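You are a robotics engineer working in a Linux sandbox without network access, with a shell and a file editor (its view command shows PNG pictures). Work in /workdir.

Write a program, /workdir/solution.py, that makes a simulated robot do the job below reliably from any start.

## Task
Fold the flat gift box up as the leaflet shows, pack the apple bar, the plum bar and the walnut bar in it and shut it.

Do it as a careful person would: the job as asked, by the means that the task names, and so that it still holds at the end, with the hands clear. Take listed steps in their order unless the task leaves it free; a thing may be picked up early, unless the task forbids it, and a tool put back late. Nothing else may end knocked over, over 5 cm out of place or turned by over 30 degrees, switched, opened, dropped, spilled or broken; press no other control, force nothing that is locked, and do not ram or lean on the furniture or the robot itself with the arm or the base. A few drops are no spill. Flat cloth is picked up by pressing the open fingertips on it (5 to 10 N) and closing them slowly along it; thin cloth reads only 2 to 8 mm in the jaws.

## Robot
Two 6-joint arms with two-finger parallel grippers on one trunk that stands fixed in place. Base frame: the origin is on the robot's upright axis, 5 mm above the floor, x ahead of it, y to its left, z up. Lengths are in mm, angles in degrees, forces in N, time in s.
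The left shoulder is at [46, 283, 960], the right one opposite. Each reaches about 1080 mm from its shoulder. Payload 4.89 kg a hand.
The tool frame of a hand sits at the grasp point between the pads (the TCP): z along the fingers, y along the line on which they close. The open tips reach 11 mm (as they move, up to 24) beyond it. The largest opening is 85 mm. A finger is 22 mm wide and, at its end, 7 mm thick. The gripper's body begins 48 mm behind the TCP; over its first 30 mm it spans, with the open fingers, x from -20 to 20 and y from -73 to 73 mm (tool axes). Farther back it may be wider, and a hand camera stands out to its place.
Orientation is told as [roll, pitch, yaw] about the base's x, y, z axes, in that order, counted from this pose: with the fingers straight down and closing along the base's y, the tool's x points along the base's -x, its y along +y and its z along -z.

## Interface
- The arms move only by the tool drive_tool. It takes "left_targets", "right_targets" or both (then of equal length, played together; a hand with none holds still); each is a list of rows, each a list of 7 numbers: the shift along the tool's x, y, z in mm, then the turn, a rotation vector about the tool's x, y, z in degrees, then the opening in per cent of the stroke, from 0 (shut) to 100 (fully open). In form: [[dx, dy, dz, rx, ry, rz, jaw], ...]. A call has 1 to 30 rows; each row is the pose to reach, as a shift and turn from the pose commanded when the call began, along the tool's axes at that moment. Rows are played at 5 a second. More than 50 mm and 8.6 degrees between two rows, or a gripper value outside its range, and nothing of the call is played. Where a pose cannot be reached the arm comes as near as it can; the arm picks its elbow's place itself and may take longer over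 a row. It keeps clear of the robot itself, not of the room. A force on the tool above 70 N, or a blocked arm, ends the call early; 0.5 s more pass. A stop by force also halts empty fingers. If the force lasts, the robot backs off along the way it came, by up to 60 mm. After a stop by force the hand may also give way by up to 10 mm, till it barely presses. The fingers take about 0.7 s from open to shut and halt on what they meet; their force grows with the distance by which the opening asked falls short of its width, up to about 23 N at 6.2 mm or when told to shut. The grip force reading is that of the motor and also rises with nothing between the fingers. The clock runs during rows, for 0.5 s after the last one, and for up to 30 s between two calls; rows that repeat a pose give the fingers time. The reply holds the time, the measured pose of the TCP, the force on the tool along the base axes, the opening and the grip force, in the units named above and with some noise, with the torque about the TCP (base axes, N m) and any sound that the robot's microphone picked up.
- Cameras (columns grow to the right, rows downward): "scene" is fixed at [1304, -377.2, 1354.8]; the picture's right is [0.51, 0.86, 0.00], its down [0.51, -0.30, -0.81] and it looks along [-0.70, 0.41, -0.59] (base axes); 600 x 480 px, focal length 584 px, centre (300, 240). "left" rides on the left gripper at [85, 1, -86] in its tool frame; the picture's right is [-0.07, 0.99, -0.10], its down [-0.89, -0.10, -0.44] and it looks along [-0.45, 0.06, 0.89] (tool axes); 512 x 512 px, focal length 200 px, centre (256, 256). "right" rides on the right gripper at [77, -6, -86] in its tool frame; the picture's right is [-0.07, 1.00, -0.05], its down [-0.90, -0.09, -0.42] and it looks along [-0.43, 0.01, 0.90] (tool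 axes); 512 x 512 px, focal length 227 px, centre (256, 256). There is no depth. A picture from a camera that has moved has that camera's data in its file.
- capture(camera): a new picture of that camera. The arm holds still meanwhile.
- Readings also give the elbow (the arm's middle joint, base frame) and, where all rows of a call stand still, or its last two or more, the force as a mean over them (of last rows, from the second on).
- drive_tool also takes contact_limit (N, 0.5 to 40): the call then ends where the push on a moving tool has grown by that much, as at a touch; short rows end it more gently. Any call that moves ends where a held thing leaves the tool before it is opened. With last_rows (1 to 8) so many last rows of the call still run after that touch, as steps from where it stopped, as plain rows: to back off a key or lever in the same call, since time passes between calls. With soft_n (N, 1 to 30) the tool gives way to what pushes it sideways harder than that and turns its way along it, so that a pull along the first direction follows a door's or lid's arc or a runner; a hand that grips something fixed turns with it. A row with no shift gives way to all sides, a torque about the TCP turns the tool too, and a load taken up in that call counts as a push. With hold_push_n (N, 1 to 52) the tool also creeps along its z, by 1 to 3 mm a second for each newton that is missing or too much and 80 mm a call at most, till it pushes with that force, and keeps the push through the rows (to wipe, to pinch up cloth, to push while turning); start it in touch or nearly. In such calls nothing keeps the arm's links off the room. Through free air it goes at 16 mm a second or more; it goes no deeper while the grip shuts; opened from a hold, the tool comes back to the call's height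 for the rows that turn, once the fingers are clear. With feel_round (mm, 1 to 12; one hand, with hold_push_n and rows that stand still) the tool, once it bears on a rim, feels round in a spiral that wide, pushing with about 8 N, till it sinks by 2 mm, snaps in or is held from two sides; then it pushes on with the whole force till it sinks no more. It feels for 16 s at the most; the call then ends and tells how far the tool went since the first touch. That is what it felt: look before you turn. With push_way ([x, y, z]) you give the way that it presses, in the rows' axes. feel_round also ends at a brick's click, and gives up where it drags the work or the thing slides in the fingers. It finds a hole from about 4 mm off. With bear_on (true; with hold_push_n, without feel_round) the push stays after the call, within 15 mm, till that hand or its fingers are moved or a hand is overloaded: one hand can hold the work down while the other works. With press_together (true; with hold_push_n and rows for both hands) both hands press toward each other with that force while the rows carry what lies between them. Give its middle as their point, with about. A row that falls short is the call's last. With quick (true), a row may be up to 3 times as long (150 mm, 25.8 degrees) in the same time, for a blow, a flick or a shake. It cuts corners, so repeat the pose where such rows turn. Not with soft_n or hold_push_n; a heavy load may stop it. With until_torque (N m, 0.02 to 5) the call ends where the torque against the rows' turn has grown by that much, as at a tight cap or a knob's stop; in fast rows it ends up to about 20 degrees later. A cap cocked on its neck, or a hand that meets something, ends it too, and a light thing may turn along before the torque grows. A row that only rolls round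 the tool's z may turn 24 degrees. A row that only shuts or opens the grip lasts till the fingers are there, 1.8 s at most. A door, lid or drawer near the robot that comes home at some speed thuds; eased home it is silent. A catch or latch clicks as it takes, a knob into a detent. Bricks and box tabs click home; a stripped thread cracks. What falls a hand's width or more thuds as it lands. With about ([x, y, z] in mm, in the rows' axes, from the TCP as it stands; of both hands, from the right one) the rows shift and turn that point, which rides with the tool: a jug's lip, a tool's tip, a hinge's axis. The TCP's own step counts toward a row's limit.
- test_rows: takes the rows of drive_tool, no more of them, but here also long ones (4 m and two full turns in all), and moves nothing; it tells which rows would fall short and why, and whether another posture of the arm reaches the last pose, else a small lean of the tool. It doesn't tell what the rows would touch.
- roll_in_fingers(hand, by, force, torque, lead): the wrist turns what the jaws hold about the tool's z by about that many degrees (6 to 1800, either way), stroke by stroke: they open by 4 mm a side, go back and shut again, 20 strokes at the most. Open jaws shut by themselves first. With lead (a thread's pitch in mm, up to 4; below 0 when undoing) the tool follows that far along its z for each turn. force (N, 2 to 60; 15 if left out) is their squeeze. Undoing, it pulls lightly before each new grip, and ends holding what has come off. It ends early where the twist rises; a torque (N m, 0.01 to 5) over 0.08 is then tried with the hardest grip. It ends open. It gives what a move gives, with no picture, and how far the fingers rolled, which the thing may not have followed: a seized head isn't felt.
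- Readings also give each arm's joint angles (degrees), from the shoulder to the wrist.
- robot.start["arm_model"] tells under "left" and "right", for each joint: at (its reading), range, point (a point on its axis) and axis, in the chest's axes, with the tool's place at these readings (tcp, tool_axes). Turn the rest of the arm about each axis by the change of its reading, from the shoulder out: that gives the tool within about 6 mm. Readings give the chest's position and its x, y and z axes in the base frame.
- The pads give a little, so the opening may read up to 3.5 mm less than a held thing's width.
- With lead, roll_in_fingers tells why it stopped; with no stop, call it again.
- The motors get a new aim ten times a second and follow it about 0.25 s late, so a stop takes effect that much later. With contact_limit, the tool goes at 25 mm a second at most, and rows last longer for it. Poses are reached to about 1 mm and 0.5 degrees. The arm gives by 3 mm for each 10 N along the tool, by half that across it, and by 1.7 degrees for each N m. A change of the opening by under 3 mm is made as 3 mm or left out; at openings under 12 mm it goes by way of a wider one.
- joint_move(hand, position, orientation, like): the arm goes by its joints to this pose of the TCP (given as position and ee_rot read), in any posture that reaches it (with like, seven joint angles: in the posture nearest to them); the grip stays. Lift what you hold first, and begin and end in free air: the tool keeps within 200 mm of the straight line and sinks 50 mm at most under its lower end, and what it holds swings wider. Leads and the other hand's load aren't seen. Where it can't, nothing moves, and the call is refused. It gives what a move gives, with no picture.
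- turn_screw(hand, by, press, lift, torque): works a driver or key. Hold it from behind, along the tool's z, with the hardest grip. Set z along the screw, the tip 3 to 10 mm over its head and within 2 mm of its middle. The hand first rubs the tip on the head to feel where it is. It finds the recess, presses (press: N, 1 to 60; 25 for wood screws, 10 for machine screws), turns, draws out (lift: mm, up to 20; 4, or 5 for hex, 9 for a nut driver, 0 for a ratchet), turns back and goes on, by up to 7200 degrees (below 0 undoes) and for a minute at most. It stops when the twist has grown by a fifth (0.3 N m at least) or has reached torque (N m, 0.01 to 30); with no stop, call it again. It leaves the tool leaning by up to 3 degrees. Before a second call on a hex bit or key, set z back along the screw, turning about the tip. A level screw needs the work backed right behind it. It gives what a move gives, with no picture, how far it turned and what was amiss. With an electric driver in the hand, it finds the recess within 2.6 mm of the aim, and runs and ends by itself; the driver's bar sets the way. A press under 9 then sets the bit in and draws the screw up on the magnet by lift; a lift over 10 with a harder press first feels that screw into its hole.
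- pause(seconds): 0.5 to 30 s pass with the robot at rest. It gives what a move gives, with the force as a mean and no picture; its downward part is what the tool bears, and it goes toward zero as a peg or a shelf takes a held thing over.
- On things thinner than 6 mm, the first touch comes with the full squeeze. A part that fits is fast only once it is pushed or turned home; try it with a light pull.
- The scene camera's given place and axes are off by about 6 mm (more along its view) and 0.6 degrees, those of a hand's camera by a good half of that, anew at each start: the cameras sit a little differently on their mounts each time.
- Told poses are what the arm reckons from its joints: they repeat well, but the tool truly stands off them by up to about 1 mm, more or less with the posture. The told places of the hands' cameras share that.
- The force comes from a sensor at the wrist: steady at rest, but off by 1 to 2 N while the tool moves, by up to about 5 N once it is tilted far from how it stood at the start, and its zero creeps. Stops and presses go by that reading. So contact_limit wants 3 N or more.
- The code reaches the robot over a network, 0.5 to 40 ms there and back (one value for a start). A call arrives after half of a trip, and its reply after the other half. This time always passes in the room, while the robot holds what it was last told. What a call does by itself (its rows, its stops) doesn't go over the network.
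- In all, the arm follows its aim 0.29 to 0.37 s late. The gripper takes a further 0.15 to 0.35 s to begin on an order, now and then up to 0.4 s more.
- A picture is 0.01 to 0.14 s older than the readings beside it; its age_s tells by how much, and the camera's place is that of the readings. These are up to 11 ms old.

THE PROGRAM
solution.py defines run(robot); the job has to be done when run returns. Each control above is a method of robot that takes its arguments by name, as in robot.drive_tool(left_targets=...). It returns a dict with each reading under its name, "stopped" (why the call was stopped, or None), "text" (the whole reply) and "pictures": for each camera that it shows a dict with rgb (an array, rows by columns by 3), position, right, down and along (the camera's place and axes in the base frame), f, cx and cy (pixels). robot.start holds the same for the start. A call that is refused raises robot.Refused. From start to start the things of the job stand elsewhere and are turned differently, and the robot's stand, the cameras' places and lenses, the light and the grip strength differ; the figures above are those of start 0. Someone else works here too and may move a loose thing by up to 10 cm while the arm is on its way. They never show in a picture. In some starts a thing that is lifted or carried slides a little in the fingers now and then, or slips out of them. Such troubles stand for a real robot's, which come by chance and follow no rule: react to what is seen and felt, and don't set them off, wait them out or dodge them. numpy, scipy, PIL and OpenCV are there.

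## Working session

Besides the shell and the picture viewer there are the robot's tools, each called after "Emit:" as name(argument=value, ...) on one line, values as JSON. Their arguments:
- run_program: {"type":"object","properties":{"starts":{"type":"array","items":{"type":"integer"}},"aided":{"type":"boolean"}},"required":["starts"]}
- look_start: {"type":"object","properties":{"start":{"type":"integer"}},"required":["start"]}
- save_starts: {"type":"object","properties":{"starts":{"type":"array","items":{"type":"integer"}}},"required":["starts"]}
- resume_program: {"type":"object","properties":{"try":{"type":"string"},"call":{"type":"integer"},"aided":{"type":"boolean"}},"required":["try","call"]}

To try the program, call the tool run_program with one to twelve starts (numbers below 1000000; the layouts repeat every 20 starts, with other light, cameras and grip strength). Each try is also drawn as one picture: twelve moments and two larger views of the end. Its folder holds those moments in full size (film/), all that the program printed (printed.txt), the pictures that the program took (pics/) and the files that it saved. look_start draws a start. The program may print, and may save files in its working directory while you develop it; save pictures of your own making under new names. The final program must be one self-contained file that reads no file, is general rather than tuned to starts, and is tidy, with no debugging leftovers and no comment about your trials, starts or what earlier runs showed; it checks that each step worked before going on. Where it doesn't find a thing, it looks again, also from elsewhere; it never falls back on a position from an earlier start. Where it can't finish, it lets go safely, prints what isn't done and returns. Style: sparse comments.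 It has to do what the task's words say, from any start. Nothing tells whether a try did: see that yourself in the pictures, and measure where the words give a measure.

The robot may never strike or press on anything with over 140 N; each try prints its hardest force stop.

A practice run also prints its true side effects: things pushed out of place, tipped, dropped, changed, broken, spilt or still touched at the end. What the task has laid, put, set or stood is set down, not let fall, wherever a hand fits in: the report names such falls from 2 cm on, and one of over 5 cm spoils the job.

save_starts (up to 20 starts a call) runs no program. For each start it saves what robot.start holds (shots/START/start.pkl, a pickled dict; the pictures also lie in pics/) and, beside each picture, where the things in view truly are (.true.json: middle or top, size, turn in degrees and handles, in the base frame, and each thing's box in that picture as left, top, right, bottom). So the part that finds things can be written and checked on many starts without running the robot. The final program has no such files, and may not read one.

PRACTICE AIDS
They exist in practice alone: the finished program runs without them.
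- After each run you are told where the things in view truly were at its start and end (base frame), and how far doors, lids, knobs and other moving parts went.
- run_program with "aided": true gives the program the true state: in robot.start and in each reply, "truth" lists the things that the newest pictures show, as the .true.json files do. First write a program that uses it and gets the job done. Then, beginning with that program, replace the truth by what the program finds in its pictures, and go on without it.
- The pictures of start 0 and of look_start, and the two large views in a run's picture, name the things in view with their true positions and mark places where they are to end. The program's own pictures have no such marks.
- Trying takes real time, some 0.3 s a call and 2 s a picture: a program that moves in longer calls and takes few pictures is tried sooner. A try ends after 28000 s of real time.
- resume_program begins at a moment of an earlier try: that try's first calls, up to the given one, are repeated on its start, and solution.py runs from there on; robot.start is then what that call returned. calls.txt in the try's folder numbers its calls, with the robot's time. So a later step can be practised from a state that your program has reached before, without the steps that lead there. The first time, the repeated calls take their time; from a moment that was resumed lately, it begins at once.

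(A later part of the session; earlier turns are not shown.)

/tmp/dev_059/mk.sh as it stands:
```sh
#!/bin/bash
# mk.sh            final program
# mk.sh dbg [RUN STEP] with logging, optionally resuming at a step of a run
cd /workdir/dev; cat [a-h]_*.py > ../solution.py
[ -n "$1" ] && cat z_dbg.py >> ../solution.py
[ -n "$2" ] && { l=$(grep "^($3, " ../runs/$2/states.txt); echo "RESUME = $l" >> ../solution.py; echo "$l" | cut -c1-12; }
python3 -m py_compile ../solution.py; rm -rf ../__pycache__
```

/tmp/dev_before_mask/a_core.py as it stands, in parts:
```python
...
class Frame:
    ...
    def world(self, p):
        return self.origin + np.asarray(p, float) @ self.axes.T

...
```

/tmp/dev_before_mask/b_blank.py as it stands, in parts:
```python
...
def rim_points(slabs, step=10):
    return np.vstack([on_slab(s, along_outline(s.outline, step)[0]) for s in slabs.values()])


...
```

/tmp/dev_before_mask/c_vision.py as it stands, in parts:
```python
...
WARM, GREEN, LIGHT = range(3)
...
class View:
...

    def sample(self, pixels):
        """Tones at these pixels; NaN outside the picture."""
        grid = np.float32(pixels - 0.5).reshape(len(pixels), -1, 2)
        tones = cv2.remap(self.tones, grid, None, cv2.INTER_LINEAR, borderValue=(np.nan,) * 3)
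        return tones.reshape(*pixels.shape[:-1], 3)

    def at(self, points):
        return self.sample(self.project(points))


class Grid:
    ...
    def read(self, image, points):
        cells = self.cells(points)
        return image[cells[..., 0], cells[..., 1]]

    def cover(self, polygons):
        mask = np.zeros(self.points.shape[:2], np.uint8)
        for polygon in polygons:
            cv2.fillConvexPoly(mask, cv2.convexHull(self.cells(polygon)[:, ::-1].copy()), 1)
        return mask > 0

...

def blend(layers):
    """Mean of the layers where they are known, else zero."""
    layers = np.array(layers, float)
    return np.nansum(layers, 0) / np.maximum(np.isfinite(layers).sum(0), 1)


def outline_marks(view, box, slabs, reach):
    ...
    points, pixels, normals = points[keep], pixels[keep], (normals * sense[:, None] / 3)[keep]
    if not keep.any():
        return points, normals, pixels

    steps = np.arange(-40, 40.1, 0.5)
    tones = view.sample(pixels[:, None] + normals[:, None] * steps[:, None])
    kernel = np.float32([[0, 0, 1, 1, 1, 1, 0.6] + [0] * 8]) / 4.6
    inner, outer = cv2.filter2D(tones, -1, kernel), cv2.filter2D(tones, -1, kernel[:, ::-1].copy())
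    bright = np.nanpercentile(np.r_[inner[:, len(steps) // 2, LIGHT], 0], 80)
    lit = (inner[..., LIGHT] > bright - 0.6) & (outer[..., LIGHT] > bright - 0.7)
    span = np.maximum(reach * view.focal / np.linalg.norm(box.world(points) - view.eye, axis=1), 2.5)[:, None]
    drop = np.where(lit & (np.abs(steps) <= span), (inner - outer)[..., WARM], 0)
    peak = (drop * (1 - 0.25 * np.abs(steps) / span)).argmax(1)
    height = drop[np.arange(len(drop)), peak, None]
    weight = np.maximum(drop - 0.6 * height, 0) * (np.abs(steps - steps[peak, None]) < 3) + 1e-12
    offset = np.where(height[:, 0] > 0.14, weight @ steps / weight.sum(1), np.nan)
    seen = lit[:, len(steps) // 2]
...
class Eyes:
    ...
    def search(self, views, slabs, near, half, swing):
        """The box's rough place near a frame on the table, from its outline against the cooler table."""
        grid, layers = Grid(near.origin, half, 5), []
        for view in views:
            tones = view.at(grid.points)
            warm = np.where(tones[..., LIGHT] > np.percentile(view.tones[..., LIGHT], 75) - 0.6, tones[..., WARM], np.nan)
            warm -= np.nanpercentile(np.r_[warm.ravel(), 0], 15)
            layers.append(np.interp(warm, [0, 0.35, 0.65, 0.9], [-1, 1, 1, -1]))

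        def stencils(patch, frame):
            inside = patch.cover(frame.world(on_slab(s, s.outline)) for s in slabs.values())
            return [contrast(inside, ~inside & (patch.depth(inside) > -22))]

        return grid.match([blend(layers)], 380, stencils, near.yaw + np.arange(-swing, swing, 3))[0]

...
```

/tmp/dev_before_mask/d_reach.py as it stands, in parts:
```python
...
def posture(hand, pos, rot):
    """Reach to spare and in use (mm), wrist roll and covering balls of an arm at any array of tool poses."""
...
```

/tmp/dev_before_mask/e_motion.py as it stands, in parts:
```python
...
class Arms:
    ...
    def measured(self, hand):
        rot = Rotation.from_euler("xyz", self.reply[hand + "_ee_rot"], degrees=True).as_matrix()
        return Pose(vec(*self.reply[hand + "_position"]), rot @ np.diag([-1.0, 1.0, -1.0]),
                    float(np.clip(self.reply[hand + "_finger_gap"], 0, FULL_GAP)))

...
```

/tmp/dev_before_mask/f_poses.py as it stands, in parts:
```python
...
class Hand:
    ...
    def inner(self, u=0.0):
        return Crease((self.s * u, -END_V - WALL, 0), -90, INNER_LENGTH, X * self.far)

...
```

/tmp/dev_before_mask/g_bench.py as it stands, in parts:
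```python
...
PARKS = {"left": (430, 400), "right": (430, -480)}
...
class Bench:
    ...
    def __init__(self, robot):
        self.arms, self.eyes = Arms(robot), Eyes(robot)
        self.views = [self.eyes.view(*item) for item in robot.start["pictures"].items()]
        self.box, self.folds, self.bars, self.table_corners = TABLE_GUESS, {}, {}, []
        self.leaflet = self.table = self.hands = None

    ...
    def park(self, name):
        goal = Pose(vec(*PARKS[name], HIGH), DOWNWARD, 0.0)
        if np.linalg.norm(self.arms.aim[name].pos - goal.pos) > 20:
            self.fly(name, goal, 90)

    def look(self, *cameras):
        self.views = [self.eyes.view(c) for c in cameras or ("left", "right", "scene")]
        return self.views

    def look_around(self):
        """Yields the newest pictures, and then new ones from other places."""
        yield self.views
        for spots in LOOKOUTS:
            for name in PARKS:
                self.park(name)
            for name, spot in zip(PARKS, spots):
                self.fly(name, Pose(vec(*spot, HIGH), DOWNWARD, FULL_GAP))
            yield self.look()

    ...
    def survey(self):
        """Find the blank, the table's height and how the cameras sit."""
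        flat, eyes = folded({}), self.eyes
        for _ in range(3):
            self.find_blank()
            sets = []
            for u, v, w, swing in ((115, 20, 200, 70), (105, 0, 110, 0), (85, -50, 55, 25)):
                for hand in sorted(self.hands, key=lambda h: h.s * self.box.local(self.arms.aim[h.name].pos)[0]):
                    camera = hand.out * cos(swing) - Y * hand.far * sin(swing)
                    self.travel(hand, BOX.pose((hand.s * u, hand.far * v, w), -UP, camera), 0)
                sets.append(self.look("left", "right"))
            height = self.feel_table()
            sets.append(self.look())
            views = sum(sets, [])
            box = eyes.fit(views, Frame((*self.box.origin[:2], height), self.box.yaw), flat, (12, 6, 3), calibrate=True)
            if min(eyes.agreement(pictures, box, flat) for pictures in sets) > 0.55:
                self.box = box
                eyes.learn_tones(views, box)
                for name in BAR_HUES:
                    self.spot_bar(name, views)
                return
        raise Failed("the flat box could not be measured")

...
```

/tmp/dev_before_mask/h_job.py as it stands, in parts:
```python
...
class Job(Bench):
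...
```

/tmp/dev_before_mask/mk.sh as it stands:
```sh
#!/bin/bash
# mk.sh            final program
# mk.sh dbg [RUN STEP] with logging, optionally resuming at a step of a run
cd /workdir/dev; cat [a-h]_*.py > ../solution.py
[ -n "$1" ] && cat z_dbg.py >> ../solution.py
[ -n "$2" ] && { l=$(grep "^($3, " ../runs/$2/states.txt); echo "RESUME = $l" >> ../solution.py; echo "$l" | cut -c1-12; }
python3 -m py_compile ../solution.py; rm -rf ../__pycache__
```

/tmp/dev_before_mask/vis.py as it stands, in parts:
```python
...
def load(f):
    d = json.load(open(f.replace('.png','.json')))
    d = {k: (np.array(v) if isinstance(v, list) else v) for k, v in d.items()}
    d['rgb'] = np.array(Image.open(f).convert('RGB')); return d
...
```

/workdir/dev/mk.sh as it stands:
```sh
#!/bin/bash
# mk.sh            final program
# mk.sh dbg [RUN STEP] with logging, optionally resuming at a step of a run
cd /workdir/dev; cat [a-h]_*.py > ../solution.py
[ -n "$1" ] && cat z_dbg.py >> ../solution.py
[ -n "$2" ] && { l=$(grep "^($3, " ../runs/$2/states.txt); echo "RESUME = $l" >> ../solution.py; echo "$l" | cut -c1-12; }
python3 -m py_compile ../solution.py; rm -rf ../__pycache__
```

View /tmp/m2.png

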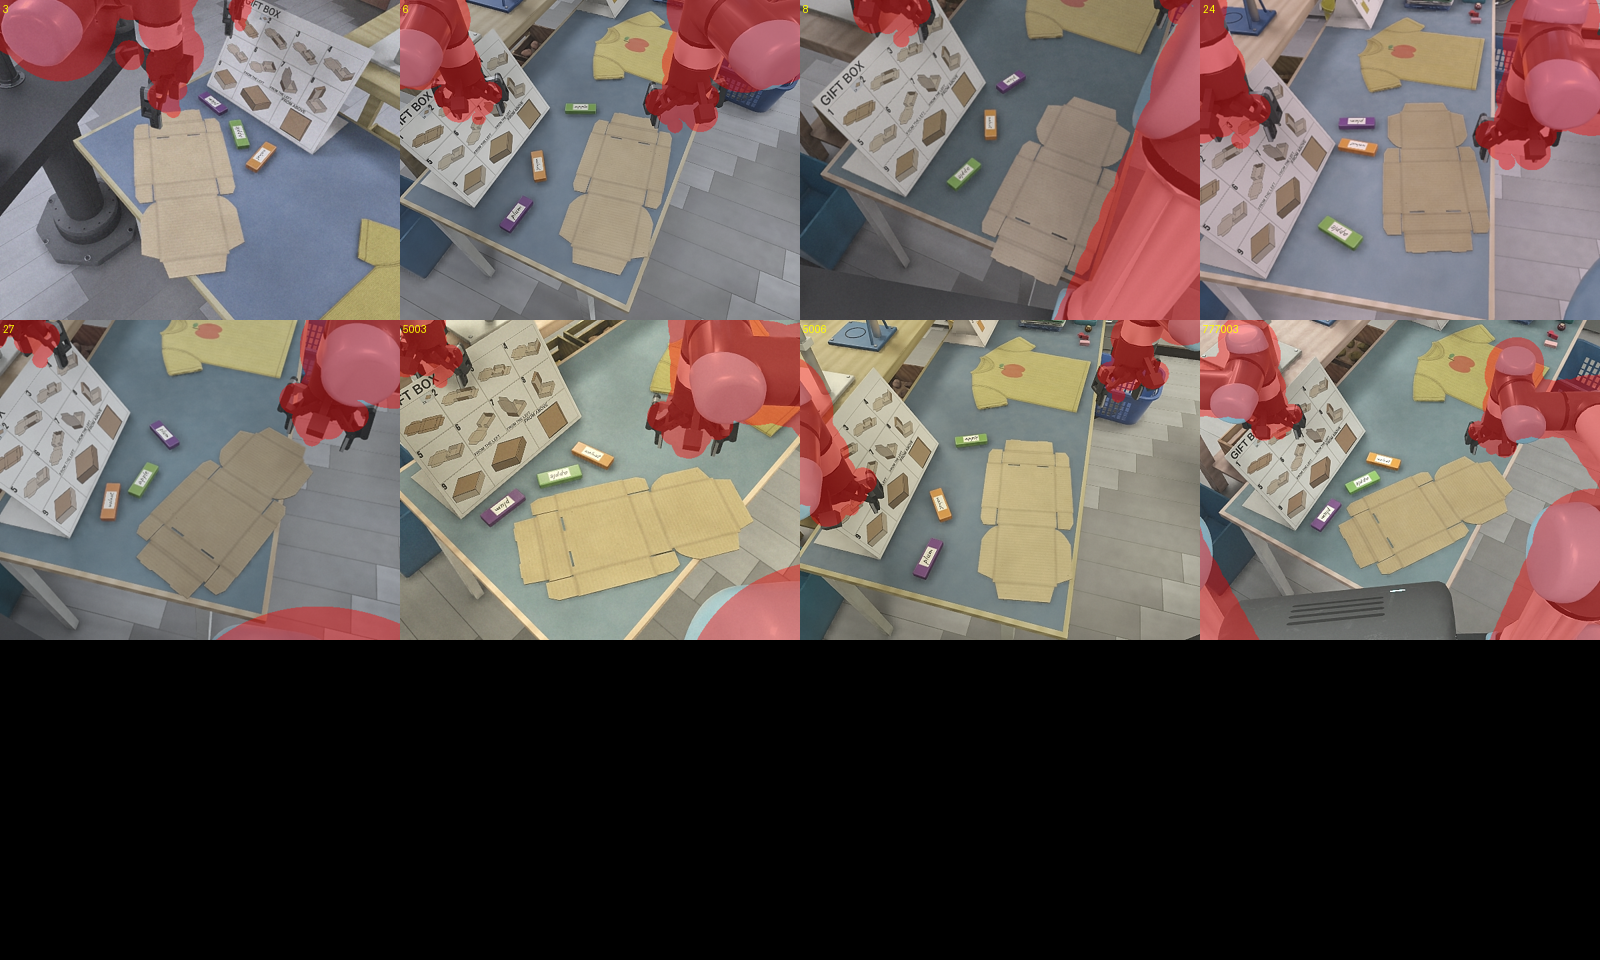

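```bash
cd /workdir; cat dev/sub.py; python3 - <<'EOF'
def sub(f,a,b):
    s=open(f).read(); assert s.count(a)==1,(f,a,s.count(a)); open(f,'w').write(s.replace(a,b))
V='dev/c_vision.py'; B='dev/g_bench.py'; J='dev/h_job.py'
sub(V,'''    def sample(self, pixels):
        """Tones at these pixels; NaN outside the picture."""
''','''    def hide(self, balls, radii):
        """Blank out the part of the picture that these balls cover."""
        rays = self.rays(np.mgrid[:self.tones.shape[1], :self.tones.shape[0]].T + 0.5)
        rays /= np.linalg.norm(rays, axis=-1, keepdims=True)
        for centre, radius in zip(balls - self.eye, radii):
            self.tones[rays @ centre > np.sqrt(max(centre @ centre - radius ** 2, 0))] = np.nan

    def sample(self, pixels):
        """Tones at these pixels; NaN where hidden or outside the picture."""
''')
sub(V,'''def blend(layers):''','''def percentile(values, rank):
    return np.nanpercentile(np.r_[values.ravel(), 0], rank)


def blend(layers):''')
sub(V,"np.nanpercentile(np.r_[inner[:, len(steps) // 2, LIGHT], 0], 80)","percentile(inner[:, len(steps) // 2, LIGHT], 80)")
sub(V,"np.percentile(view.tones[..., LIGHT], 75)","percentile(view.tones[..., LIGHT], 75)")
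sub(V,"np.nanpercentile(np.r_[warm.ravel(), 0], 15)","percentile(warm, 15)")
sub(B,'[self.eyes.view(*item) for item','[self.view(*item) for item')
sub(B,'''    def look(self, *cameras):
        self.views = [self.eyes.view(c) for c in''','''    def park_both(self):
        for name in PARKS:
            self.park(name)

    def view(self, camera, picture=None):
        """A camera's picture; the arms may stand right before the scene camera, and are blanked out there."""
        view = self.eyes.view(camera, picture)
        for name in PARKS if camera == "scene" else ():
            arm = posture(name, *self.arms.measured(name)[:2])
            view.hide(arm.balls[arm.radii > 40], arm.radii[arm.radii > 40] + 10)
        return view

    def look(self, *cameras):
        self.views = [self.view(c) for c in''')
sub(B,'''            for name in PARKS:
                self.park(name)
            for name, spot in''','''            self.park_both()
            for name, spot in''')
sub(B,'''            for name in PARKS:
                self.park(name)
            for name, pose in stands''','''            self.park_both()
            for name, pose in stands''')
sub(J,'''        for name in PARKS:
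            self.park(name)
        self.look()
''','''        self.park_both()
        self.look()
''')
sub(B,'''            sets.append(self.look())
''','''            sets.append(self.look())
            if np.isnan(self.views[-1].at(self.box.world(rim_points(flat)))).mean() > 0.4:
                self.park_both()
                sets[-1].append(self.view("scene"))
''')
EOF
dev/mk.sh; python3 - <<'EOF'
import pickle,time
exec(open('/workdir/dev/off.py').read())
class R: start=pickle.load(open('/workdir/shots/8/start.pkl','rb'))
t=time.process_time(); j=Job(R); print(time.process_time()-t)
t=time.process_time(); j.view('scene',R.start['pictures']['scene']); print(time.process_time()-t)
EOF
nproc; time python3 dev/first.py > /tmp/first_new.txt; cat /tmp/first_new.txt
```

```text
def sub(f,a,b):
    f='/workdir/dev/'+f; s=open(f).read(); assert s.count(a)==1,(f,a,s.count(a)); open(f,'w').write(s.replace(a,b))
def span(f,a,b,new):
    f='/workdir/dev/'+f; s=open(f).read(); i=s.index(a); j=s.index(b,i+1) if b else len(s); open(f,'w').write(s[:i]+new+s[j:])
0.06786254399999997
0.051588509000000005
2
0 [0.73] box(1 3 -1 0d) leaf(2 -1 -1 1d) 6 3 2
1 [0.89] box(1 4 -4 -0d) leaf(5 1 -4 0d) 3 8 3
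2 [0.96] box(1 -0 1 -0d) leaf(-0 2 1 0d) 3 2 2
3 [0.94] box(-2 3 -1 0d) leaf(4 1 -1 1d) 5 5 8
4 [0.93] box(1 2 3 -0d) leaf(-2 1 3 0d) 2 2 2
5 [0.93] box(1 -0 -1 0d) leaf(2 -2 -1 0d) 2 1 7
6 [0.9] box(-1 -4 0 0d) leaf(2 1 0 0d) 9 7 7
7 [0.83] box(3 2 0 -0d) leaf(8 -1 0 1d) 1 1 5
8 [0.82] box(0 1 0 -0d) leaf(-5 2 0 0d) 4 9 2
9 [0.91] box(1 3 0 -1d) leaf(2 0 0 0d) 2 2 9
10 [0.92] box(1 4 -5 -1d) leaf(8 1 -5 1d) 11 9 4
11 [0.67] box(0 3 -0 -0d) leaf(4 -1 -0 0d) 3 4 3
12 [0.94] box(3 1 -2 0d) leaf(-6 -2 -2 0d) 2 2 2
13 [0.89] box(-1 1 -1 -0d) leaf(10 2 -1 1d) 1 6 3
14 [0.98] box(1 3 -4 -0d) leaf(3 -2 -4 0d) 2 3 3
15 [0.98] box(2 2 1 0d) leaf(8 -1 1 1d) 4 6 5
16 [0.98] box(-0 5 -6 0d) leaf(10 3 -6 1d) 3 1 9
17 [0.73] box(2 4 -6 0d) leaf(8 0 -6 0d) 3 2 3
18 [0.96] box(-0 5 0 0d) leaf(7 1 0 0d) 5 10 5
19 [0.96] box(1 3 -1 -0d) leaf(5 -1 -1 0d) 2 1 2
20 [0.81] box(3 1 -3 1d) leaf(11 0 -3 1d) 9 5 2
21 [0.89] box(-0 -0 2 -0d) leaf(0 1 2 0d) 4 5 3
22 [0.97] box(-3 -3 1 -0d) leaf(3 -0 1 0d) 2 6 5
23 [0.9] box(-1 2 1 0d) leaf(1 -1 1 -1d) 2 1 5
24 [0.94] box(0 4 1 -0d) leaf(-10 0 1 0d) 6 7 5
25 [0.94] box(3 0 -1 0d) leaf(-2 -4 -1 0d) 3 0 4
26 [0.94] box(2 -2 -2 0d) leaf(0 3 -2 0d) 4 5 5
27 [0.91] box(2 2 -3 -0d) leaf(-7 -1 -3 1d) 1 6 2
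28 [0.84] box(-2 2 1 0d) leaf(6 3 1 0d) 1 7 2
29 [0.97] box(-1 2 -3 -0d) leaf(2 2 -3 0d) 4 5 7
30 [0.91] box(5 1 -5 -1d) leaf(7 -4 -5 1d) 10 7 2
31 [0.76] box(-0 5 -6 -0d) leaf(-0 3 -6 0d) 6 4 12
32 [0.95] box(-1 1 -1 -0d) leaf(0 -3 -1 0d) 4 6 6
33 [0.91] box(-0 3 0 -0d) leaf(2 -1 0 1d) 5 4 4
34 [0.98] box(-1 6 -6 -0d) leaf(0 5 -6 2d) 3 6 6
35 [0.95] box(-2 0 0 0d) leaf(0 2 0 1d) 7 6 5
36 [0.98] box(-1 1 -2 0d) leaf(-3 4 -2 1d) 5 4 8
37 [0.74] box(2 6 -4 -0d) leaf(4 -7 -4 -2d) 1 5 2
38 [0.98] box(-1 0 -2 0d) leaf(-3 0 -2 0d) 5 4 4
39 [0.93] box(2 3 -2 -0d) leaf(9 -3 -2 0d) 2 1 8
5000 [0.95] box(-0 -1 -2 0d) leaf(14 2 -2 1d) 3 4 2
5001 [0.9] box(-2 2 1 -0d) leaf(2 3 1 0d) 2 6 6
5002 [0.95] box(-1 -5 -2 -0d) leaf(5 2 -2 0d) 4 8 11
5003 [0.96] box(1 -1 2 0d) leaf(-6 -3 2 3d) 5 3 6
5004 [0.93] box(3 4 0 -0d) leaf(11 -3 0 0d) 3 4 2
5005 [0.87] box(-1 -0 -2 0d) leaf(1 -0 -2 0d) 5 4 6
5006 [0.95] box(-3 -5 -4 0d) leaf(3 -1 -4 0d) 12 6 8
5007 [0.89] box(-0 2 -3 -0d) leaf(-2 -0 -3 1d) 4 2 4
5008 [0.78] box(2 3 -1 -0d) leaf(8 -1 -1 0d) 3 5 3
5009 [0.97] box(3 1 4 -0d) leaf(1 -2 4 0d) 6 3 1
5010 [0.93] box(1 3 3 -0d) leaf(6 1 3 1d) 6 6 5
5011 [0.77] box(1 3 -4 -0d) leaf(14 -1 -4 0d) 2 1 5
5012 [0.95] box(1 5 -4 0d) leaf(-1 -1 -4 0d) 8 7 2
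5013 [0.94] box(-1 -0 1 -0d) leaf(-1 1 1 1d) 9 8 5
5014 [0.87] box(0 3 -0 -1d) leaf(3 -1 -0 0d) 5 7 3
5015 [0.98] box(-2 -0 -2 0d) leaf(5 2 -2 1d) 8 6 5
5016 [0.98] box(-1 2 -1 0d) leaf(8 4 -1 1d) 5 5 9
5017 [0.66] box(-1 4 1 -0d) leaf(3 -3 1 -2d) 5 5 6
5018 [0.98] box(-1 4 -2 0d) leaf(5 2 -2 0d) 3 8 3
5019 [0.93] box(-1 6 -5 -0d) leaf(13 -1 -5 0d) 6 5 13
777000 [0.79] box(-0 4 -0 0d) leaf(3 0 -0 1d) 3 7 6
777001 [0.9] box(1 -0 -0 -0d) leaf(0 -0 -0 0d) 2 3 3
777002 [0.79] box(-1 -4 -0 -0d) leaf(3 2 -0 0d) 3 6 7
777003 [0.95] box(-5 1 -1 0d) leaf(-8 4 -1 -1d) 6 6 9
777004 [0.94] box(1 0 -0 -0d) leaf(7 -2 -0 0d) 4 0 5
777005 [0.94] box(-0 1 -2 0d) leaf(3 -0 -2 0d) 6 3 3
777006 [0.93] box(-3 -2 1 0d) leaf(1 -1 1 0d) 5 4 4
777007 [0.87] box(-2 1 -3 -0d) leaf(14 3 -3 1d) 5 3 5
777008 [0.77] box(2 -2 -5 0d) leaf(3 -2 -5 0d) 4 4 4
777009 [0.96] box(0 1 1 -0d) leaf(-4 1 1 0d) 5 3 5
777010 [0.95] box(2 1 0 -0d) leaf(5 -1 0 1d) 4 3 4
777011 [0.69] box(-1 9 -7 0d) leaf(4 4 -7 0d) 7 4 11
777012 [0.96] box(-1 3 -2 0d) leaf(2 2 -2 0d) 4 6 2
777013 [0.87] box(-1 2 -0 -0d) leaf(7 1 -0 1d) 2 5 1
777014 [0.93] box(-1 0 1 -0d) leaf(0 0 1 0d) 4 3 6
777015 [0.96] box(-0 2 -2 0d) leaf(-2 1 -2 1d) 5 3 10
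777016 [0.96] box(3 1 -5 0d) leaf(7 -0 -5 1d) 4 2 2
777017 [0.76] box(1 2 -3 0d) leaf(6 -5 -3 -2d) 2 3 3
777018 [0.91] box(1 0 -1 0d) leaf(1 0 -1 0d) 3 3 4
777019 [0.94] box(0 3 2 -0d) leaf(5 -0 2 0d) 1 1 7
real	2m27.074s
user	4m47.992s
sys	0m0.832s
```

```bash
cd /workdir; dev/mk.sh dbg; cat dev/lg dev/sm
```

```text
#!/bin/bash
# lg [first line] [run-dir suffix]
cd /workdir; date +%T; d=$(ls -d runs/*$2 | tail -1); echo $d; tail -n +${1:-1} $d/log.txt | grep -v '^[0-9]* \(hold\|let_go\) ' | sed 's/; the commanded pose is now the measured one//; s/\.[0-9]\([,)]\)/\1/g;' | cut -c1-200
#!/bin/bash
# sm [run number]: one summary per start
cd /workdir; date +%T; n=${1:-$(ls runs | tail -1 | cut -c1-3)}
for d in runs/${n}_*; do L=$d/log.txt
 echo "${d#runs/} $(grep -h STEP $L | tail -1 | cut -d' ' -f2) $(grep -h 'FAILED\|DONE' $L | tr '\n' ' ')$(grep -h '^END' $L | tr ' ' '\n' | awk -F= 'NF>1&&($2<87||$2>93){printf $0" "} NF>1{n++} END{printf "n"n}')$(for k in a p w; do grep -o " $k([^)]*)" $L | tail -1 | tr -d '\n'; done) BW$(sed -n '/^STEP 4/,/^STEP 5/p' $L | grep -o 'BW=[0-9]*' | cut -c4- | sort -n | tail -1) pry$(grep -c ' pry ' $L) take$(grep -c ' take ' $L) $(grep -o 'out of reach\|thud\|LEAF\|leant\|passed its limit\|ease_tabs\|shows.*True\|seek_around\|look_around' $L | sort | uniq -c | tr -s ' \n' ' ')"; done
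```

Emit:
run_program(starts=[875002,140007,28005,27], aided=true)

```text
start 875002: the program ran to its end; ended at 745 s after 434 calls; force stops 1, the hardest at 70 N; side effects: none; picture: runs/072_start875002/film.png
truly, at the start (base frame, mm): flat gift box middle [625.0, -230.0, 751.0], turned 85.0 degrees; apple bar middle [457.0, -8.0, 759.0], turned 15.0 degrees; flat gift box inside top [623.0, -229.0, 753.0], turned 85.0 degrees; plum bar middle [604.0, -49.0, 759.0], turned -26.0 degrees; walnut bar middle [853.0, -88.0, 759.0], turned -36.0 degrees; leaflet middle [658.0, 130.0, 882.0], turned -14.0 degrees; flat gift box left back ear middle [506.0, -325.0, 751.0], turned to 0.0 degrees (shut 90.0, open 0.0); flat gift box left side middle [616.0, -335.0, 751.0], turned to 0.0 degrees (shut 90.0, open 0.0); flat gift box back wall middle [514.0, -220.0, 751.0], turned to -0.0 degrees (shut 90.0, open 0.0); flat gift box left lid wing middle [398.0, -306.0, 751.0], turned to 0.0 degrees (shut 90.0, open 0.0); flat gift box left front ear middle [728.0, -344.0, 751.0], turned to -0.0 degrees (shut 90.0, open 0.0); flat gift box right back ear middle [524.0, -115.0, 751.0], turned to 0.0 degrees (shut 90.0, open 0.0); flat gift box lid middle [409.0, -211.0, 751.0], turned to 0.0 degrees (shut 90.0, open 0.0); flat gift box front wall middle [735.0, -239.0, 751.0], turned to -0.0 degrees (shut 90.0, open 0.0); flat gift box right side middle [634.0, -124.0, 751.0], turned to 0.0 degrees (shut 90.0, open 0.0); flat gift box right lid wing middle [414.0, -116.0, 751.0], turned to 0.0 degrees (shut 90.0, open 0.0)
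truly, at the end (base frame, mm): flat gift box left lid wing middle [553.0, -301.0, 781.0], turned to 87.8 degrees (shut 90.0, open 0.0); flat gift box left side middle [554.0, -305.0, 775.0], turned to 89.9 degrees (shut 90.0, open 0.0); flat gift box lid middle [568.0, -225.0, 799.0], turned to 89.4 degrees (shut 90.0, open 0.0); flat gift box back wall middle [489.0, -206.0, 775.0], turned to 90.5 degrees (shut 90.0, open 0.0); flat gift box wall top middle [654.0, -245.0, 799.0], turned to 90.2 degrees (shut 90.0, open 0.0); leaflet middle [658.0, 130.0, 882.0], turned -14.0 degrees
truly, parts that move: flat gift box left back ear turns from 90 (shut) to 0 (open) degrees: 0 at the start, -61.5 to 160.4 on the way, 90.5 at the end; flat gift box left side turns from 90 (shut) to 0 (open) degrees: 0 at the start, 0 to 155.5 on the way, 89.9 at the end; flat gift box back wall turns from 90 (shut) to 0 (open) degrees: -0 at the start, -0.5 to 90.5 on the way, 90.5 at the end; flat gift box left lid wing turns from 90 (shut) to 0 (open) degrees: 0 at the start, 0 to 143.2 on the way, 87.8 at the end; flat gift box left front ear turns from 90 (shut) to 0 (open) degrees: -0 at the start, -61.5 to 153.4 on the way, 89.6 at the end; flat gift box right back ear turns from 90 (shut) to 0 (open) degrees: 0 at the start, -58.9 to 161.5 on the way, 90.9 at the end; flat gift box lid turns from 90 (shut) to 0 (open) degrees: 0 at the start, -1.3 to 89.4 on the way, 89.4 at the end; flat gift box front wall turns from 90 (shut) to 0 (open) degrees: -0 at the start, -0 to 90.6 on the way, 89.4 at the end

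start 140007: the program ran to its end; ended at 670 s after 377 calls; force stops 0; side effects: none; picture: runs/072_start140007/film.png
truly, at the start (base frame, mm): flat gift box middle [564.0, -34.0, 741.0], turned -103.0 degrees; apple bar middle [587.0, 174.0, 748.0], turned 2.0 degrees; flat gift box inside top [566.0, -34.0, 742.0], turned -103.0 degrees; plum bar middle [746.0, 202.0, 748.0], turned -117.0 degrees; walnut bar middle [494.0, 213.0, 748.0], turned 25.0 degrees; leaflet middle [554.0, 384.0, 872.0], turned 13.0 degrees; flat gift box right side middle [541.0, -137.0, 741.0], turned to 0.0 degrees (shut 90.0, open 0.0); flat gift box right back ear middle [648.0, -161.0, 741.0], turned to 0.0 degrees (shut 90.0, open 0.0); flat gift box right front ear middle [431.0, -112.0, 741.0], turned to -0.0 degrees (shut 90.0, open 0.0); flat gift box back wall middle [672.0, -58.0, 741.0], turned to -0.0 degrees (shut 90.0, open 0.0); flat gift box front wall middle [456.0, -9.0, 741.0], turned to -0.0 degrees (shut 90.0, open 0.0); flat gift box wall top middle [429.0, -3.0, 741.0], turned to -0.0 degrees (shut 90.0, open 0.0); flat gift box left side middle [587.0, 69.0, 741.0], turned to 0.0 degrees (shut 90.0, open 0.0); flat gift box inner wall middle [403.0, 3.0, 741.0], turned to 0.0 degrees (shut 90.0, open 0.0); flat gift box left back ear middle [695.0, 45.0, 741.0], turned to 0.0 degrees (shut 90.0, open 0.0); flat gift box left front ear middle [477.0, 94.0, 741.0], turned to -0.0 degrees (shut 90.0, open 0.0)
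truly, at the end (base frame, mm): leaflet middle [554.0, 384.0, 872.0], turned 13.0 degrees
truly, parts that move: flat gift box right side turns from 90 (shut) to 0 (open) degrees: 0 at the start, 0 to 155.5 on the way, 90.4 at the end; flat gift box right back ear turns from 90 (shut) to 0 (open) degrees: 0 at the start, -61.5 to 162.2 on the way, 92.7 at the end; flat gift box right front ear turns from 90 (shut) to 0 (open) degrees: -0 at the start, -61.5 to 152.7 on the way, 89.6 at the end; flat gift box back wall turns from 90 (shut) to 0 (open) degrees: -0 at the start, -0.2 to 90.6 on the way, 90.2 at the end; flat gift box front wall turns from 90 (shut) to 0 (open) degrees: -0 at the start, -0 to 90.6 on the way, 89.4 at the end; flat gift box wall top turns from 90 (shut) to 0 (open) degrees: -0 at the start, -0 to 91.8 on the way, 90.3 at the end; flat gift box left side turns from 90 (shut) to 0 (open) degrees: 0 at the start, 0 to 155.6 on the way, 90 at the end; flat gift box inner wall turns from 90 (shut) to 0 (open) degrees: 0 at the start, 0 to 125.2 on the way, 88.8 at the end

start 28005: the program ran to its end; ended at 777 s after 499 calls; force stops 0; side effects: none; picture: runs/072_start28005/film.png
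truly, at the start (base frame, mm): flat gift box middle [480.0, -259.0, 747.0], turned -80.0 degrees; apple bar middle [624.0, -68.0, 754.0], turned -10.0 degrees; flat gift box inside top [482.0, -259.0, 749.0], turned -80.0 degrees; plum bar middle [366.0, 36.0, 754.0], turned -46.0 degrees; walnut bar middle [751.0, -66.0, 754.0], turned 123.0 degrees; leaflet middle [630.0, 150.0, 878.0], turned -8.0 degrees; flat gift box right side middle [498.0, -363.0, 747.0], turned to 0.0 degrees (shut 90.0, open 0.0); flat gift box right back ear middle [607.0, -344.0, 747.0], turned to 0.0 degrees (shut 90.0, open 0.0); flat gift box left back ear middle [571.0, -137.0, 747.0], turned to 0.0 degrees (shut 90.0, open 0.0); flat gift box back wall middle [590.0, -240.0, 747.0], turned to -0.0 degrees (shut 90.0, open 0.0); flat gift box right front ear middle [387.0, -382.0, 747.0], turned to -0.0 degrees (shut 90.0, open 0.0); flat gift box left lid wing middle [681.0, -128.0, 747.0], turned to 0.0 degrees (shut 90.0, open 0.0); flat gift box left side middle [463.0, -155.0, 747.0], turned to 0.0 degrees (shut 90.0, open 0.0); flat gift box right lid wing middle [713.0, -316.0, 747.0], turned to 0.0 degrees (shut 90.0, open 0.0); flat gift box front wall middle [371.0, -278.0, 747.0], turned to -0.0 degrees (shut 90.0, open 0.0); flat gift box lid middle [694.0, -223.0, 747.0], turned to 0.0 degrees (shut 90.0, open 0.0)
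truly, at the end (base frame, mm): flat gift box middle [569.0, -296.0, 747.0], turned -116.0 degrees; flat gift box right lid wing middle [537.0, -367.0, 776.0], turned to 87.9 degrees (shut 90.0, open 0.0); flat gift box right side middle [533.0, -369.0, 771.0], turned to 90.3 degrees (shut 90.0, open 0.0); flat gift box wall top middle [494.0, -260.0, 795.0], turned to 92.1 degrees (shut 90.0, open 0.0); flat gift box lid middle [573.0, -298.0, 794.0], turned to 90.4 degrees (shut 90.0, open 0.0); flat gift box lid flap middle [500.0, -263.0, 774.0], turned to 89.8 degrees (shut 90.0, open 0.0); flat gift box inner wall middle [497.0, -261.0, 771.0], turned to 87.1 degrees (shut 90.0, open 0.0); flat gift box front wall middle [491.0, -258.0, 771.0], turned to 89.4 degrees (shut 90.0, open 0.0); flat gift box back wall middle [647.0, -334.0, 771.0], turned to 90.1 degrees (shut 90.0, open 0.0); leaflet middle [630.0, 150.0, 878.0], turned -8.0 degrees; flat gift box left lid wing middle [604.0, -227.0, 776.0], turned to 87.8 degrees (shut 90.0, open 0.0); flat gift box left side middle [604.0, -223.0, 771.0], turned to 90.0 degrees (shut 90.0, open 0.0)
truly, parts that move: flat gift box right side turns from 90 (shut) to 0 (open) degrees: 0 at the start, 0 to 155.7 on the way, 90.3 at the end; flat gift box right back ear turns from 90 (shut) to 0 (open) degrees: 0 at the start, -62 to 161.4 on the way, 91.9 at the end; flat gift box left back ear turns from 90 (shut) to 0 (open) degrees: 0 at the start, -57.8 to 163 on the way, 91.7 at the end; flat gift box back wall turns from 90 (shut) to 0 (open) degrees: -0 at the start, -0.1 to 90.6 on the way, 90.1 at the end; flat gift box right front ear turns from 90 (shut) to 0 (open) degrees: -0 at the start, -62 to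 153 on the way, 89.6 at the end; flat gift box left lid wing turns from 90 (shut) to 0 (open) degrees: 0 at the start, 0 to 137.9 on the way, 87.8 at the end; flat gift box left side turns from 90 (shut) to 0 (open) degrees: 0 at the start, 0 to 154.4 on the way, 90 at the end; flat gift box right lid wing turns from 90 (shut) to 0 (open) degrees: 0 at the start, 0 to 144.9 on the way, 87.9 at the end

start 27: the program ran to its end; ended at 696 s after 400 calls; force stops 0; side effects: none; picture: runs/072_start27/film.png
truly, at the start (base frame, mm): flat gift box middle [564.0, -34.0, 741.0], turned -103.0 degrees; apple bar middle [587.0, 174.0, 748.0], turned 2.0 degrees; flat gift box inside top [566.0, -34.0, 742.0], turned -103.0 degrees; plum bar middle [746.0, 202.0, 748.0], turned -117.0 degrees; walnut bar middle [494.0, 213.0, 748.0], turned 25.0 degrees; leaflet middle [554.0, 384.0, 872.0], turned 13.0 degrees; flat gift box right back ear middle [648.0, -161.0, 741.0], turned to 0.0 degrees (shut 90.0, open 0.0); flat gift box right side middle [541.0, -137.0, 741.0], turned to 0.0 degrees (shut 90.0, open 0.0); flat gift box right lid wing middle [757.0, -175.0, 741.0], turned to 0.0 degrees (shut 90.0, open 0.0); flat gift box back wall middle [672.0, -58.0, 741.0], turned to -0.0 degrees (shut 90.0, open 0.0); flat gift box lid middle [775.0, -81.0, 741.0], turned to 0.0 degrees (shut 90.0, open 0.0); flat gift box right front ear middle [431.0, -112.0, 741.0], turned to -0.0 degrees (shut 90.0, open 0.0); flat gift box front wall middle [456.0, -9.0, 741.0], turned to -0.0 degrees (shut 90.0, open 0.0); flat gift box left back ear middle [695.0, 45.0, 741.0], turned to 0.0 degrees (shut 90.0, open 0.0); flat gift box left side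 middle [587.0, 69.0, 741.0], turned to 0.0 degrees (shut 90.0, open 0.0); flat gift box wall top middle [429.0, -3.0, 741.0], turned to -0.0 degrees (shut 90.0, open 0.0)
truly, at the end (base frame, mm): leaflet middle [554.0, 384.0, 872.0], turned 13.0 degrees
truly, parts that move: flat gift box right back ear turns from 90 (shut) to 0 (open) degrees: 0 at the start, -64.5 to 162.5 on the way, 92.7 at the end; flat gift box right side turns from 90 (shut) to 0 (open) degrees: 0 at the start, 0 to 156.5 on the way, 89.9 at the end; flat gift box right lid wing turns from 90 (shut) to 0 (open) degrees: 0 at the start, 0 to 142.5 on the way, 87.8 at the end; flat gift box back wall turns from 90 (shut) to 0 (open) degrees: -0 at the start, -0.2 to 90.6 on the way, 90.4 at the end; flat gift box lid turns from 90 (shut) to 0 (open) degrees: 0 at the start, -1.3 to 90.5 on the way, 90.5 at the end; flat gift box right front ear turns from 90 (shut) to 0 (open) degrees: -0 at the start, -64.5 to 154.1 on the way, 89.6 at the end; flat gift box front wall turns from 90 (shut) to 0 (open) degrees: -0 at the start, -0 to 90.6 on the way, 89.4 at the end; flat gift box left back ear turns from 90 (shut) to 0 (open) degrees: 0 at the start, -60.1 to 160.3 on the way, 90.6 at the end
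```

```bash
cd /workdir; dev/mk.sh; dev/sm 072; L=runs/072_start875002/log.txt; grep -n -B12 -A8 "passed its limit" $L | cut -c1-230; echo; for s in 875002 27; do grep "  track\|  survey" runs/072_start$s/log.txt | sed 's/ *track//' | tr '\n' ';' | cut -c1-2500; echo; grep agreement runs/072_start$s/log.txt | awk '{printf $2" "}'; echo; done; grep STEP runs/072_start28005/log.txt
```

```text
23:09:08
072_start140007 10 DONE n14 a(-2,-46,12,-179d) p(1,-11,12,1d) w(-2,42,12,180d) BW89 pry21 take9 
072_start27 10 DONE n14 a(-1,-46,12,-180d) p(-2,-11,12,0d) w(-1,43,12,179d) BW89 pry21 take14 
072_start28005 10 DONE n14 a(4,-44,12,0d) p(1,-10,12,0d) w(-0,42,12,-180d) BW89 pry37 take9 
072_start875002 10 DONE n14 a(1,-44,13,179d) p(1,-10,13,-178d) w(-2,42,13,180d) BW88 pry22 take12  1 passed its limit 
316-238 view cap right |
317-239 view cap scene |
318-   agreement 0.56
319-   track 2.8 err(-0'4,0'3,2'1,-0'4)
320-240 fold_up 410s r(-65.9,230.0,17.9) F(-4.7,0.8,3.3) | LW=143
321-241 fold_up 413s l(14.6,199.6,7.1) F(8.8,5.1,35.7) g49 r(-65.7,229.9,17.7) F(-4.3,0.7,3.0) |
322-242 fold_up 416s r(-131.9,230.6,74.5) F(0.2,0.0,0.2) | LW=82
323-243 view cap right |
324-   shows ('wing', -1) False
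325-244 pry 419s r(-14.6,353.2,39.4) F(-0.4,0.5,1.0) |
326-245 approach 420s r(-15.1,353.5,1.6) F(-0.3,0.5,0.5) |
327-246 approach 422s r(-14.6,353.0,0.0) F(0.7,2.1,11.6) |
328:247 pry 423s r(-14.9,348.9,0.2) F(-0.7,1.5,4.2) | stops so far: 1, the hardest at 70 N stopped in row 6 (right hand): the force on the tool passed its limit at 70 N (the readings are from after the stop); the commanded pose is
329-248 <genexpr> 425s r(-15.2,360.7,39.5) F(-0.4,0.4,-0.2) | stops so far: 1, the hardest at 70 N
330-249 view cap left |
331-250 view cap right |
332-251 view cap scene |
333-   agreement 0.75
334-   track 0.8 err(0'0,0'5,2'4,-0'3)
335-252 let_go 427s l(15.4,199.0,91.6) F(-0.8,0.8,-0.6) g53 | stops so far: 1, the hardest at 70 N
336-253 hold 432s r(-135.1,200.0,94.8) F(-0.2,0.5,0.2) | stops so far: 1, the hardest at 70 N

   survey err(-0'3,-0'4,0'8,-0'1){'scene': [-2.1, -1.3, 7.2, 0.5, -0.7, -0.3], 'left': [0.2, -0.7, 7.3, -0.2, -0.3, 0.3], 'right': [-3.2, 1.3, -1.8, -0.2, 0.1, 0.0]}; 0.4 err(-0'4,-0'3,0'8,-0'2); 0.1 err(-0'4,-0'3,0'8,-0'1); 10.4 err(-0'2,-0'6,0'8,-0'2); 0.6 err(-0'4,-0'1,0'8,-0'3); 0.2 err(-0'5,-0'4,0'8,-0'2); 4.5 err(-0'8,-0'1,0'8,0'2); 1.2 err(-0'0,-0'1,0'8,0'1); 0.2 err(0'1,0'0,0'8,0'1); 4.7 err(0'5,-0'2,0'8,-0'0); 1.3 err(-0'1,0'1,0'8,0'0); 0.3 err(-0'2,-0'2,0'8,0'2); 0.7 err(-0'1,-0'0,0'8,0'1); 0.3 err(-0'3,0'1,0'8,-0'0); 0.5 err(-0'2,-0'3,0'8,0'1); 0.5 err(-0'2,0'1,0'8,0'1); 0.5 err(-0'8,0'0,0'8,0'1); 0.0 err(-1'3,1'4,0'8,-0'1); 0.0 err(-1'8,0'3,0'8,0'0); 1.4 err(0'1,-0'6,0'8,0'1); 1.1 err(1'1,-0'7,0'8,0'2); 1.9 err(0'9,-0'8,0'8,0'2); 1.6 err(-0'1,-0'2,0'8,-0'1); 0.3 err(-0'1,-0'3,0'8,0'0); 2.8 err(-0'4,0'3,2'1,-0'4); 0.8 err(0'0,0'5,2'4,-0'3); 1.5 err(-0'5,-0'8,0'8,-0'3); 2.1 err(-1'4,0'6,2'8,-0'5); 10.1 err(0'0,0'4,2'8,-0'3); 4.2 err(0'4,-1'4,0'8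,0'1); 2.2 err(1'1,0'5,3'4,0'1); 4.6 err(1'7,-2'9,3'8,1'3); 4.2 err(1'1,-0'2,0'8,0'0); 1.5 err(0'5,-0'3,0'8,-0'3); 1.2 err(0'3,0'4,0'8,-0'1); 0.5 err(0'1,0'7,0'8,-0'1); 0.4 err(0'1,0'4,0'8,-0'1); 1.2 err(0'4,-0'6,0'8,-0'2); 0.8 err(0'6,-0'5,0'8,-0'3); 1.8 err(-0'8,-1'4,0'8,-0'4); 2.0 err(-0'1,-0'6,0'8,-0'4); 3.3 err(0'6,0'9,0'8,0'0); 1.2 ;

0.88 0.91 0.84 0.95 0.89 0.85 0.79 0.82 0.80 0.76 0.81 0.73 0.72 0.86 0.67 0.61 0.75 0.71 0.69 0.75 0.70 0.11 0.09 0.09 0.15 0.07 0.08 0.62 0.87 0.77 0.83 0.53 0.56 0.75 0.67 0.57 0.60 0.90 0.58 0.50 0.85 0.90 0.89 0.92 0.93 0.80 0.90 0.95 0.76 0.73 0.63 
   survey err(0'3,0'4,0'5,-0'3){'scene': [-1.2, -4.8, -3.8, -0.5, -0.4, -0.3], 'left': [-2.2, -2.5, 3.4, -0.4, 0.2, -0.0], 'right': [-4.1, -0.9, 3.4, -0.1, -0.1, -0.2]}; 0.5 err(0'3,-0'2,0'5,-0'1); 0.3 err(0'3,-0'0,0'5,-0'1); 3.8 err(0'2,0'1,0'5,-0'1); 0.8 err(-0'3,-0'3,0'5,-0'2); 0.4 err(-0'2,0'1,0'5,-0'2); 2.9 err(-0'0,0'2,0'5,-0'2); 0.2 err(-0'5,0'4,0'5,-0'1); 0.1 err(-0'6,0'5,0'5,-0'1); 1.1 err(-0'5,0'3,0'5,-0'2); 1.0 err(0'3,0'4,0'5,-0'1); 0.7 err(-0'1,0'2,0'5,-0'1); 0.4 err(0'2,0'5,0'5,-0'1); 0.4 err(0'2,0'2,0'5,-0'1); 6.7 err(0'4,0'6,0'5,0'1); 1.0 err(-0'3,0'4,0'5,-0'0); 1.5 err(-0'6,-0'5,0'8,0'0); 1.2 err(-0'2,0'2,0'8,0'2); 0.5 err(0'1,-0'1,0'5,0'2); 3.2 err(-0'0,-0'5,2'5,-0'1); 2.3 err(-0'8,-0'6,2'5,-0'1); 1.6 err(0'1,-0'1,0'5,0'1); 1.9 err(-1'2,-0'2,2'5,-0'2); 5.8 err(0'2,-2'7,2'8,-0'1); 2.3 err(-0'4,-0'6,0'5,-0'0); 1.2 err(-0'3,-0'4,0'5,0'0); 1.5 err(-0'1,-1'3,0'5,-0'1); 1.6 err(-0'4,-0'1,0'5,-0'1); 0.8 err(-0'8,0'5,0'5,-0'2); 1.0 err(-0'6,-0'5,0'5,-0'2); 1.2 err(-0'1,0'5,0'5,-0'2); 0.9 err(0'3,0'2,0'5,-0'3); 2.7 err(0'2,-2'0,0'5,-0'1); 7.0 err(0'3,0'4,0'5,-0'2); 5.3 err(-0'5,-0'0,0'5,-0'1); 1.3 ;

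0.91 0.66 0.87 0.69 0.87 0.81 0.72 0.80 0.90 0.85 0.91 0.84 0.79 0.77 0.75 0.88 0.82 0.83 0.84 0.82 0.90 0.64 0.59 0.47 0.49 0.49 0.58 0.80 0.79 0.66 0.63 0.85 0.92 0.87 0.93 0.62 0.85 0.94 0.96 0.92 0.94 0.62 
STEP 0 0 finding the box
STEP 1 23 folding the sides
STEP 2 144 folding the ears
STEP 3 190 locking the front wall
STEP 4 242 folding the back wall
STEP 5 275 folding the lid's wings and flap
STEP 6 373 packing the apple bar
STEP 7 394 packing the plum bar
STEP 8 415 packing the walnut bar
STEP 9 429 raising the lid
STEP 10 460 shutting the lid
```

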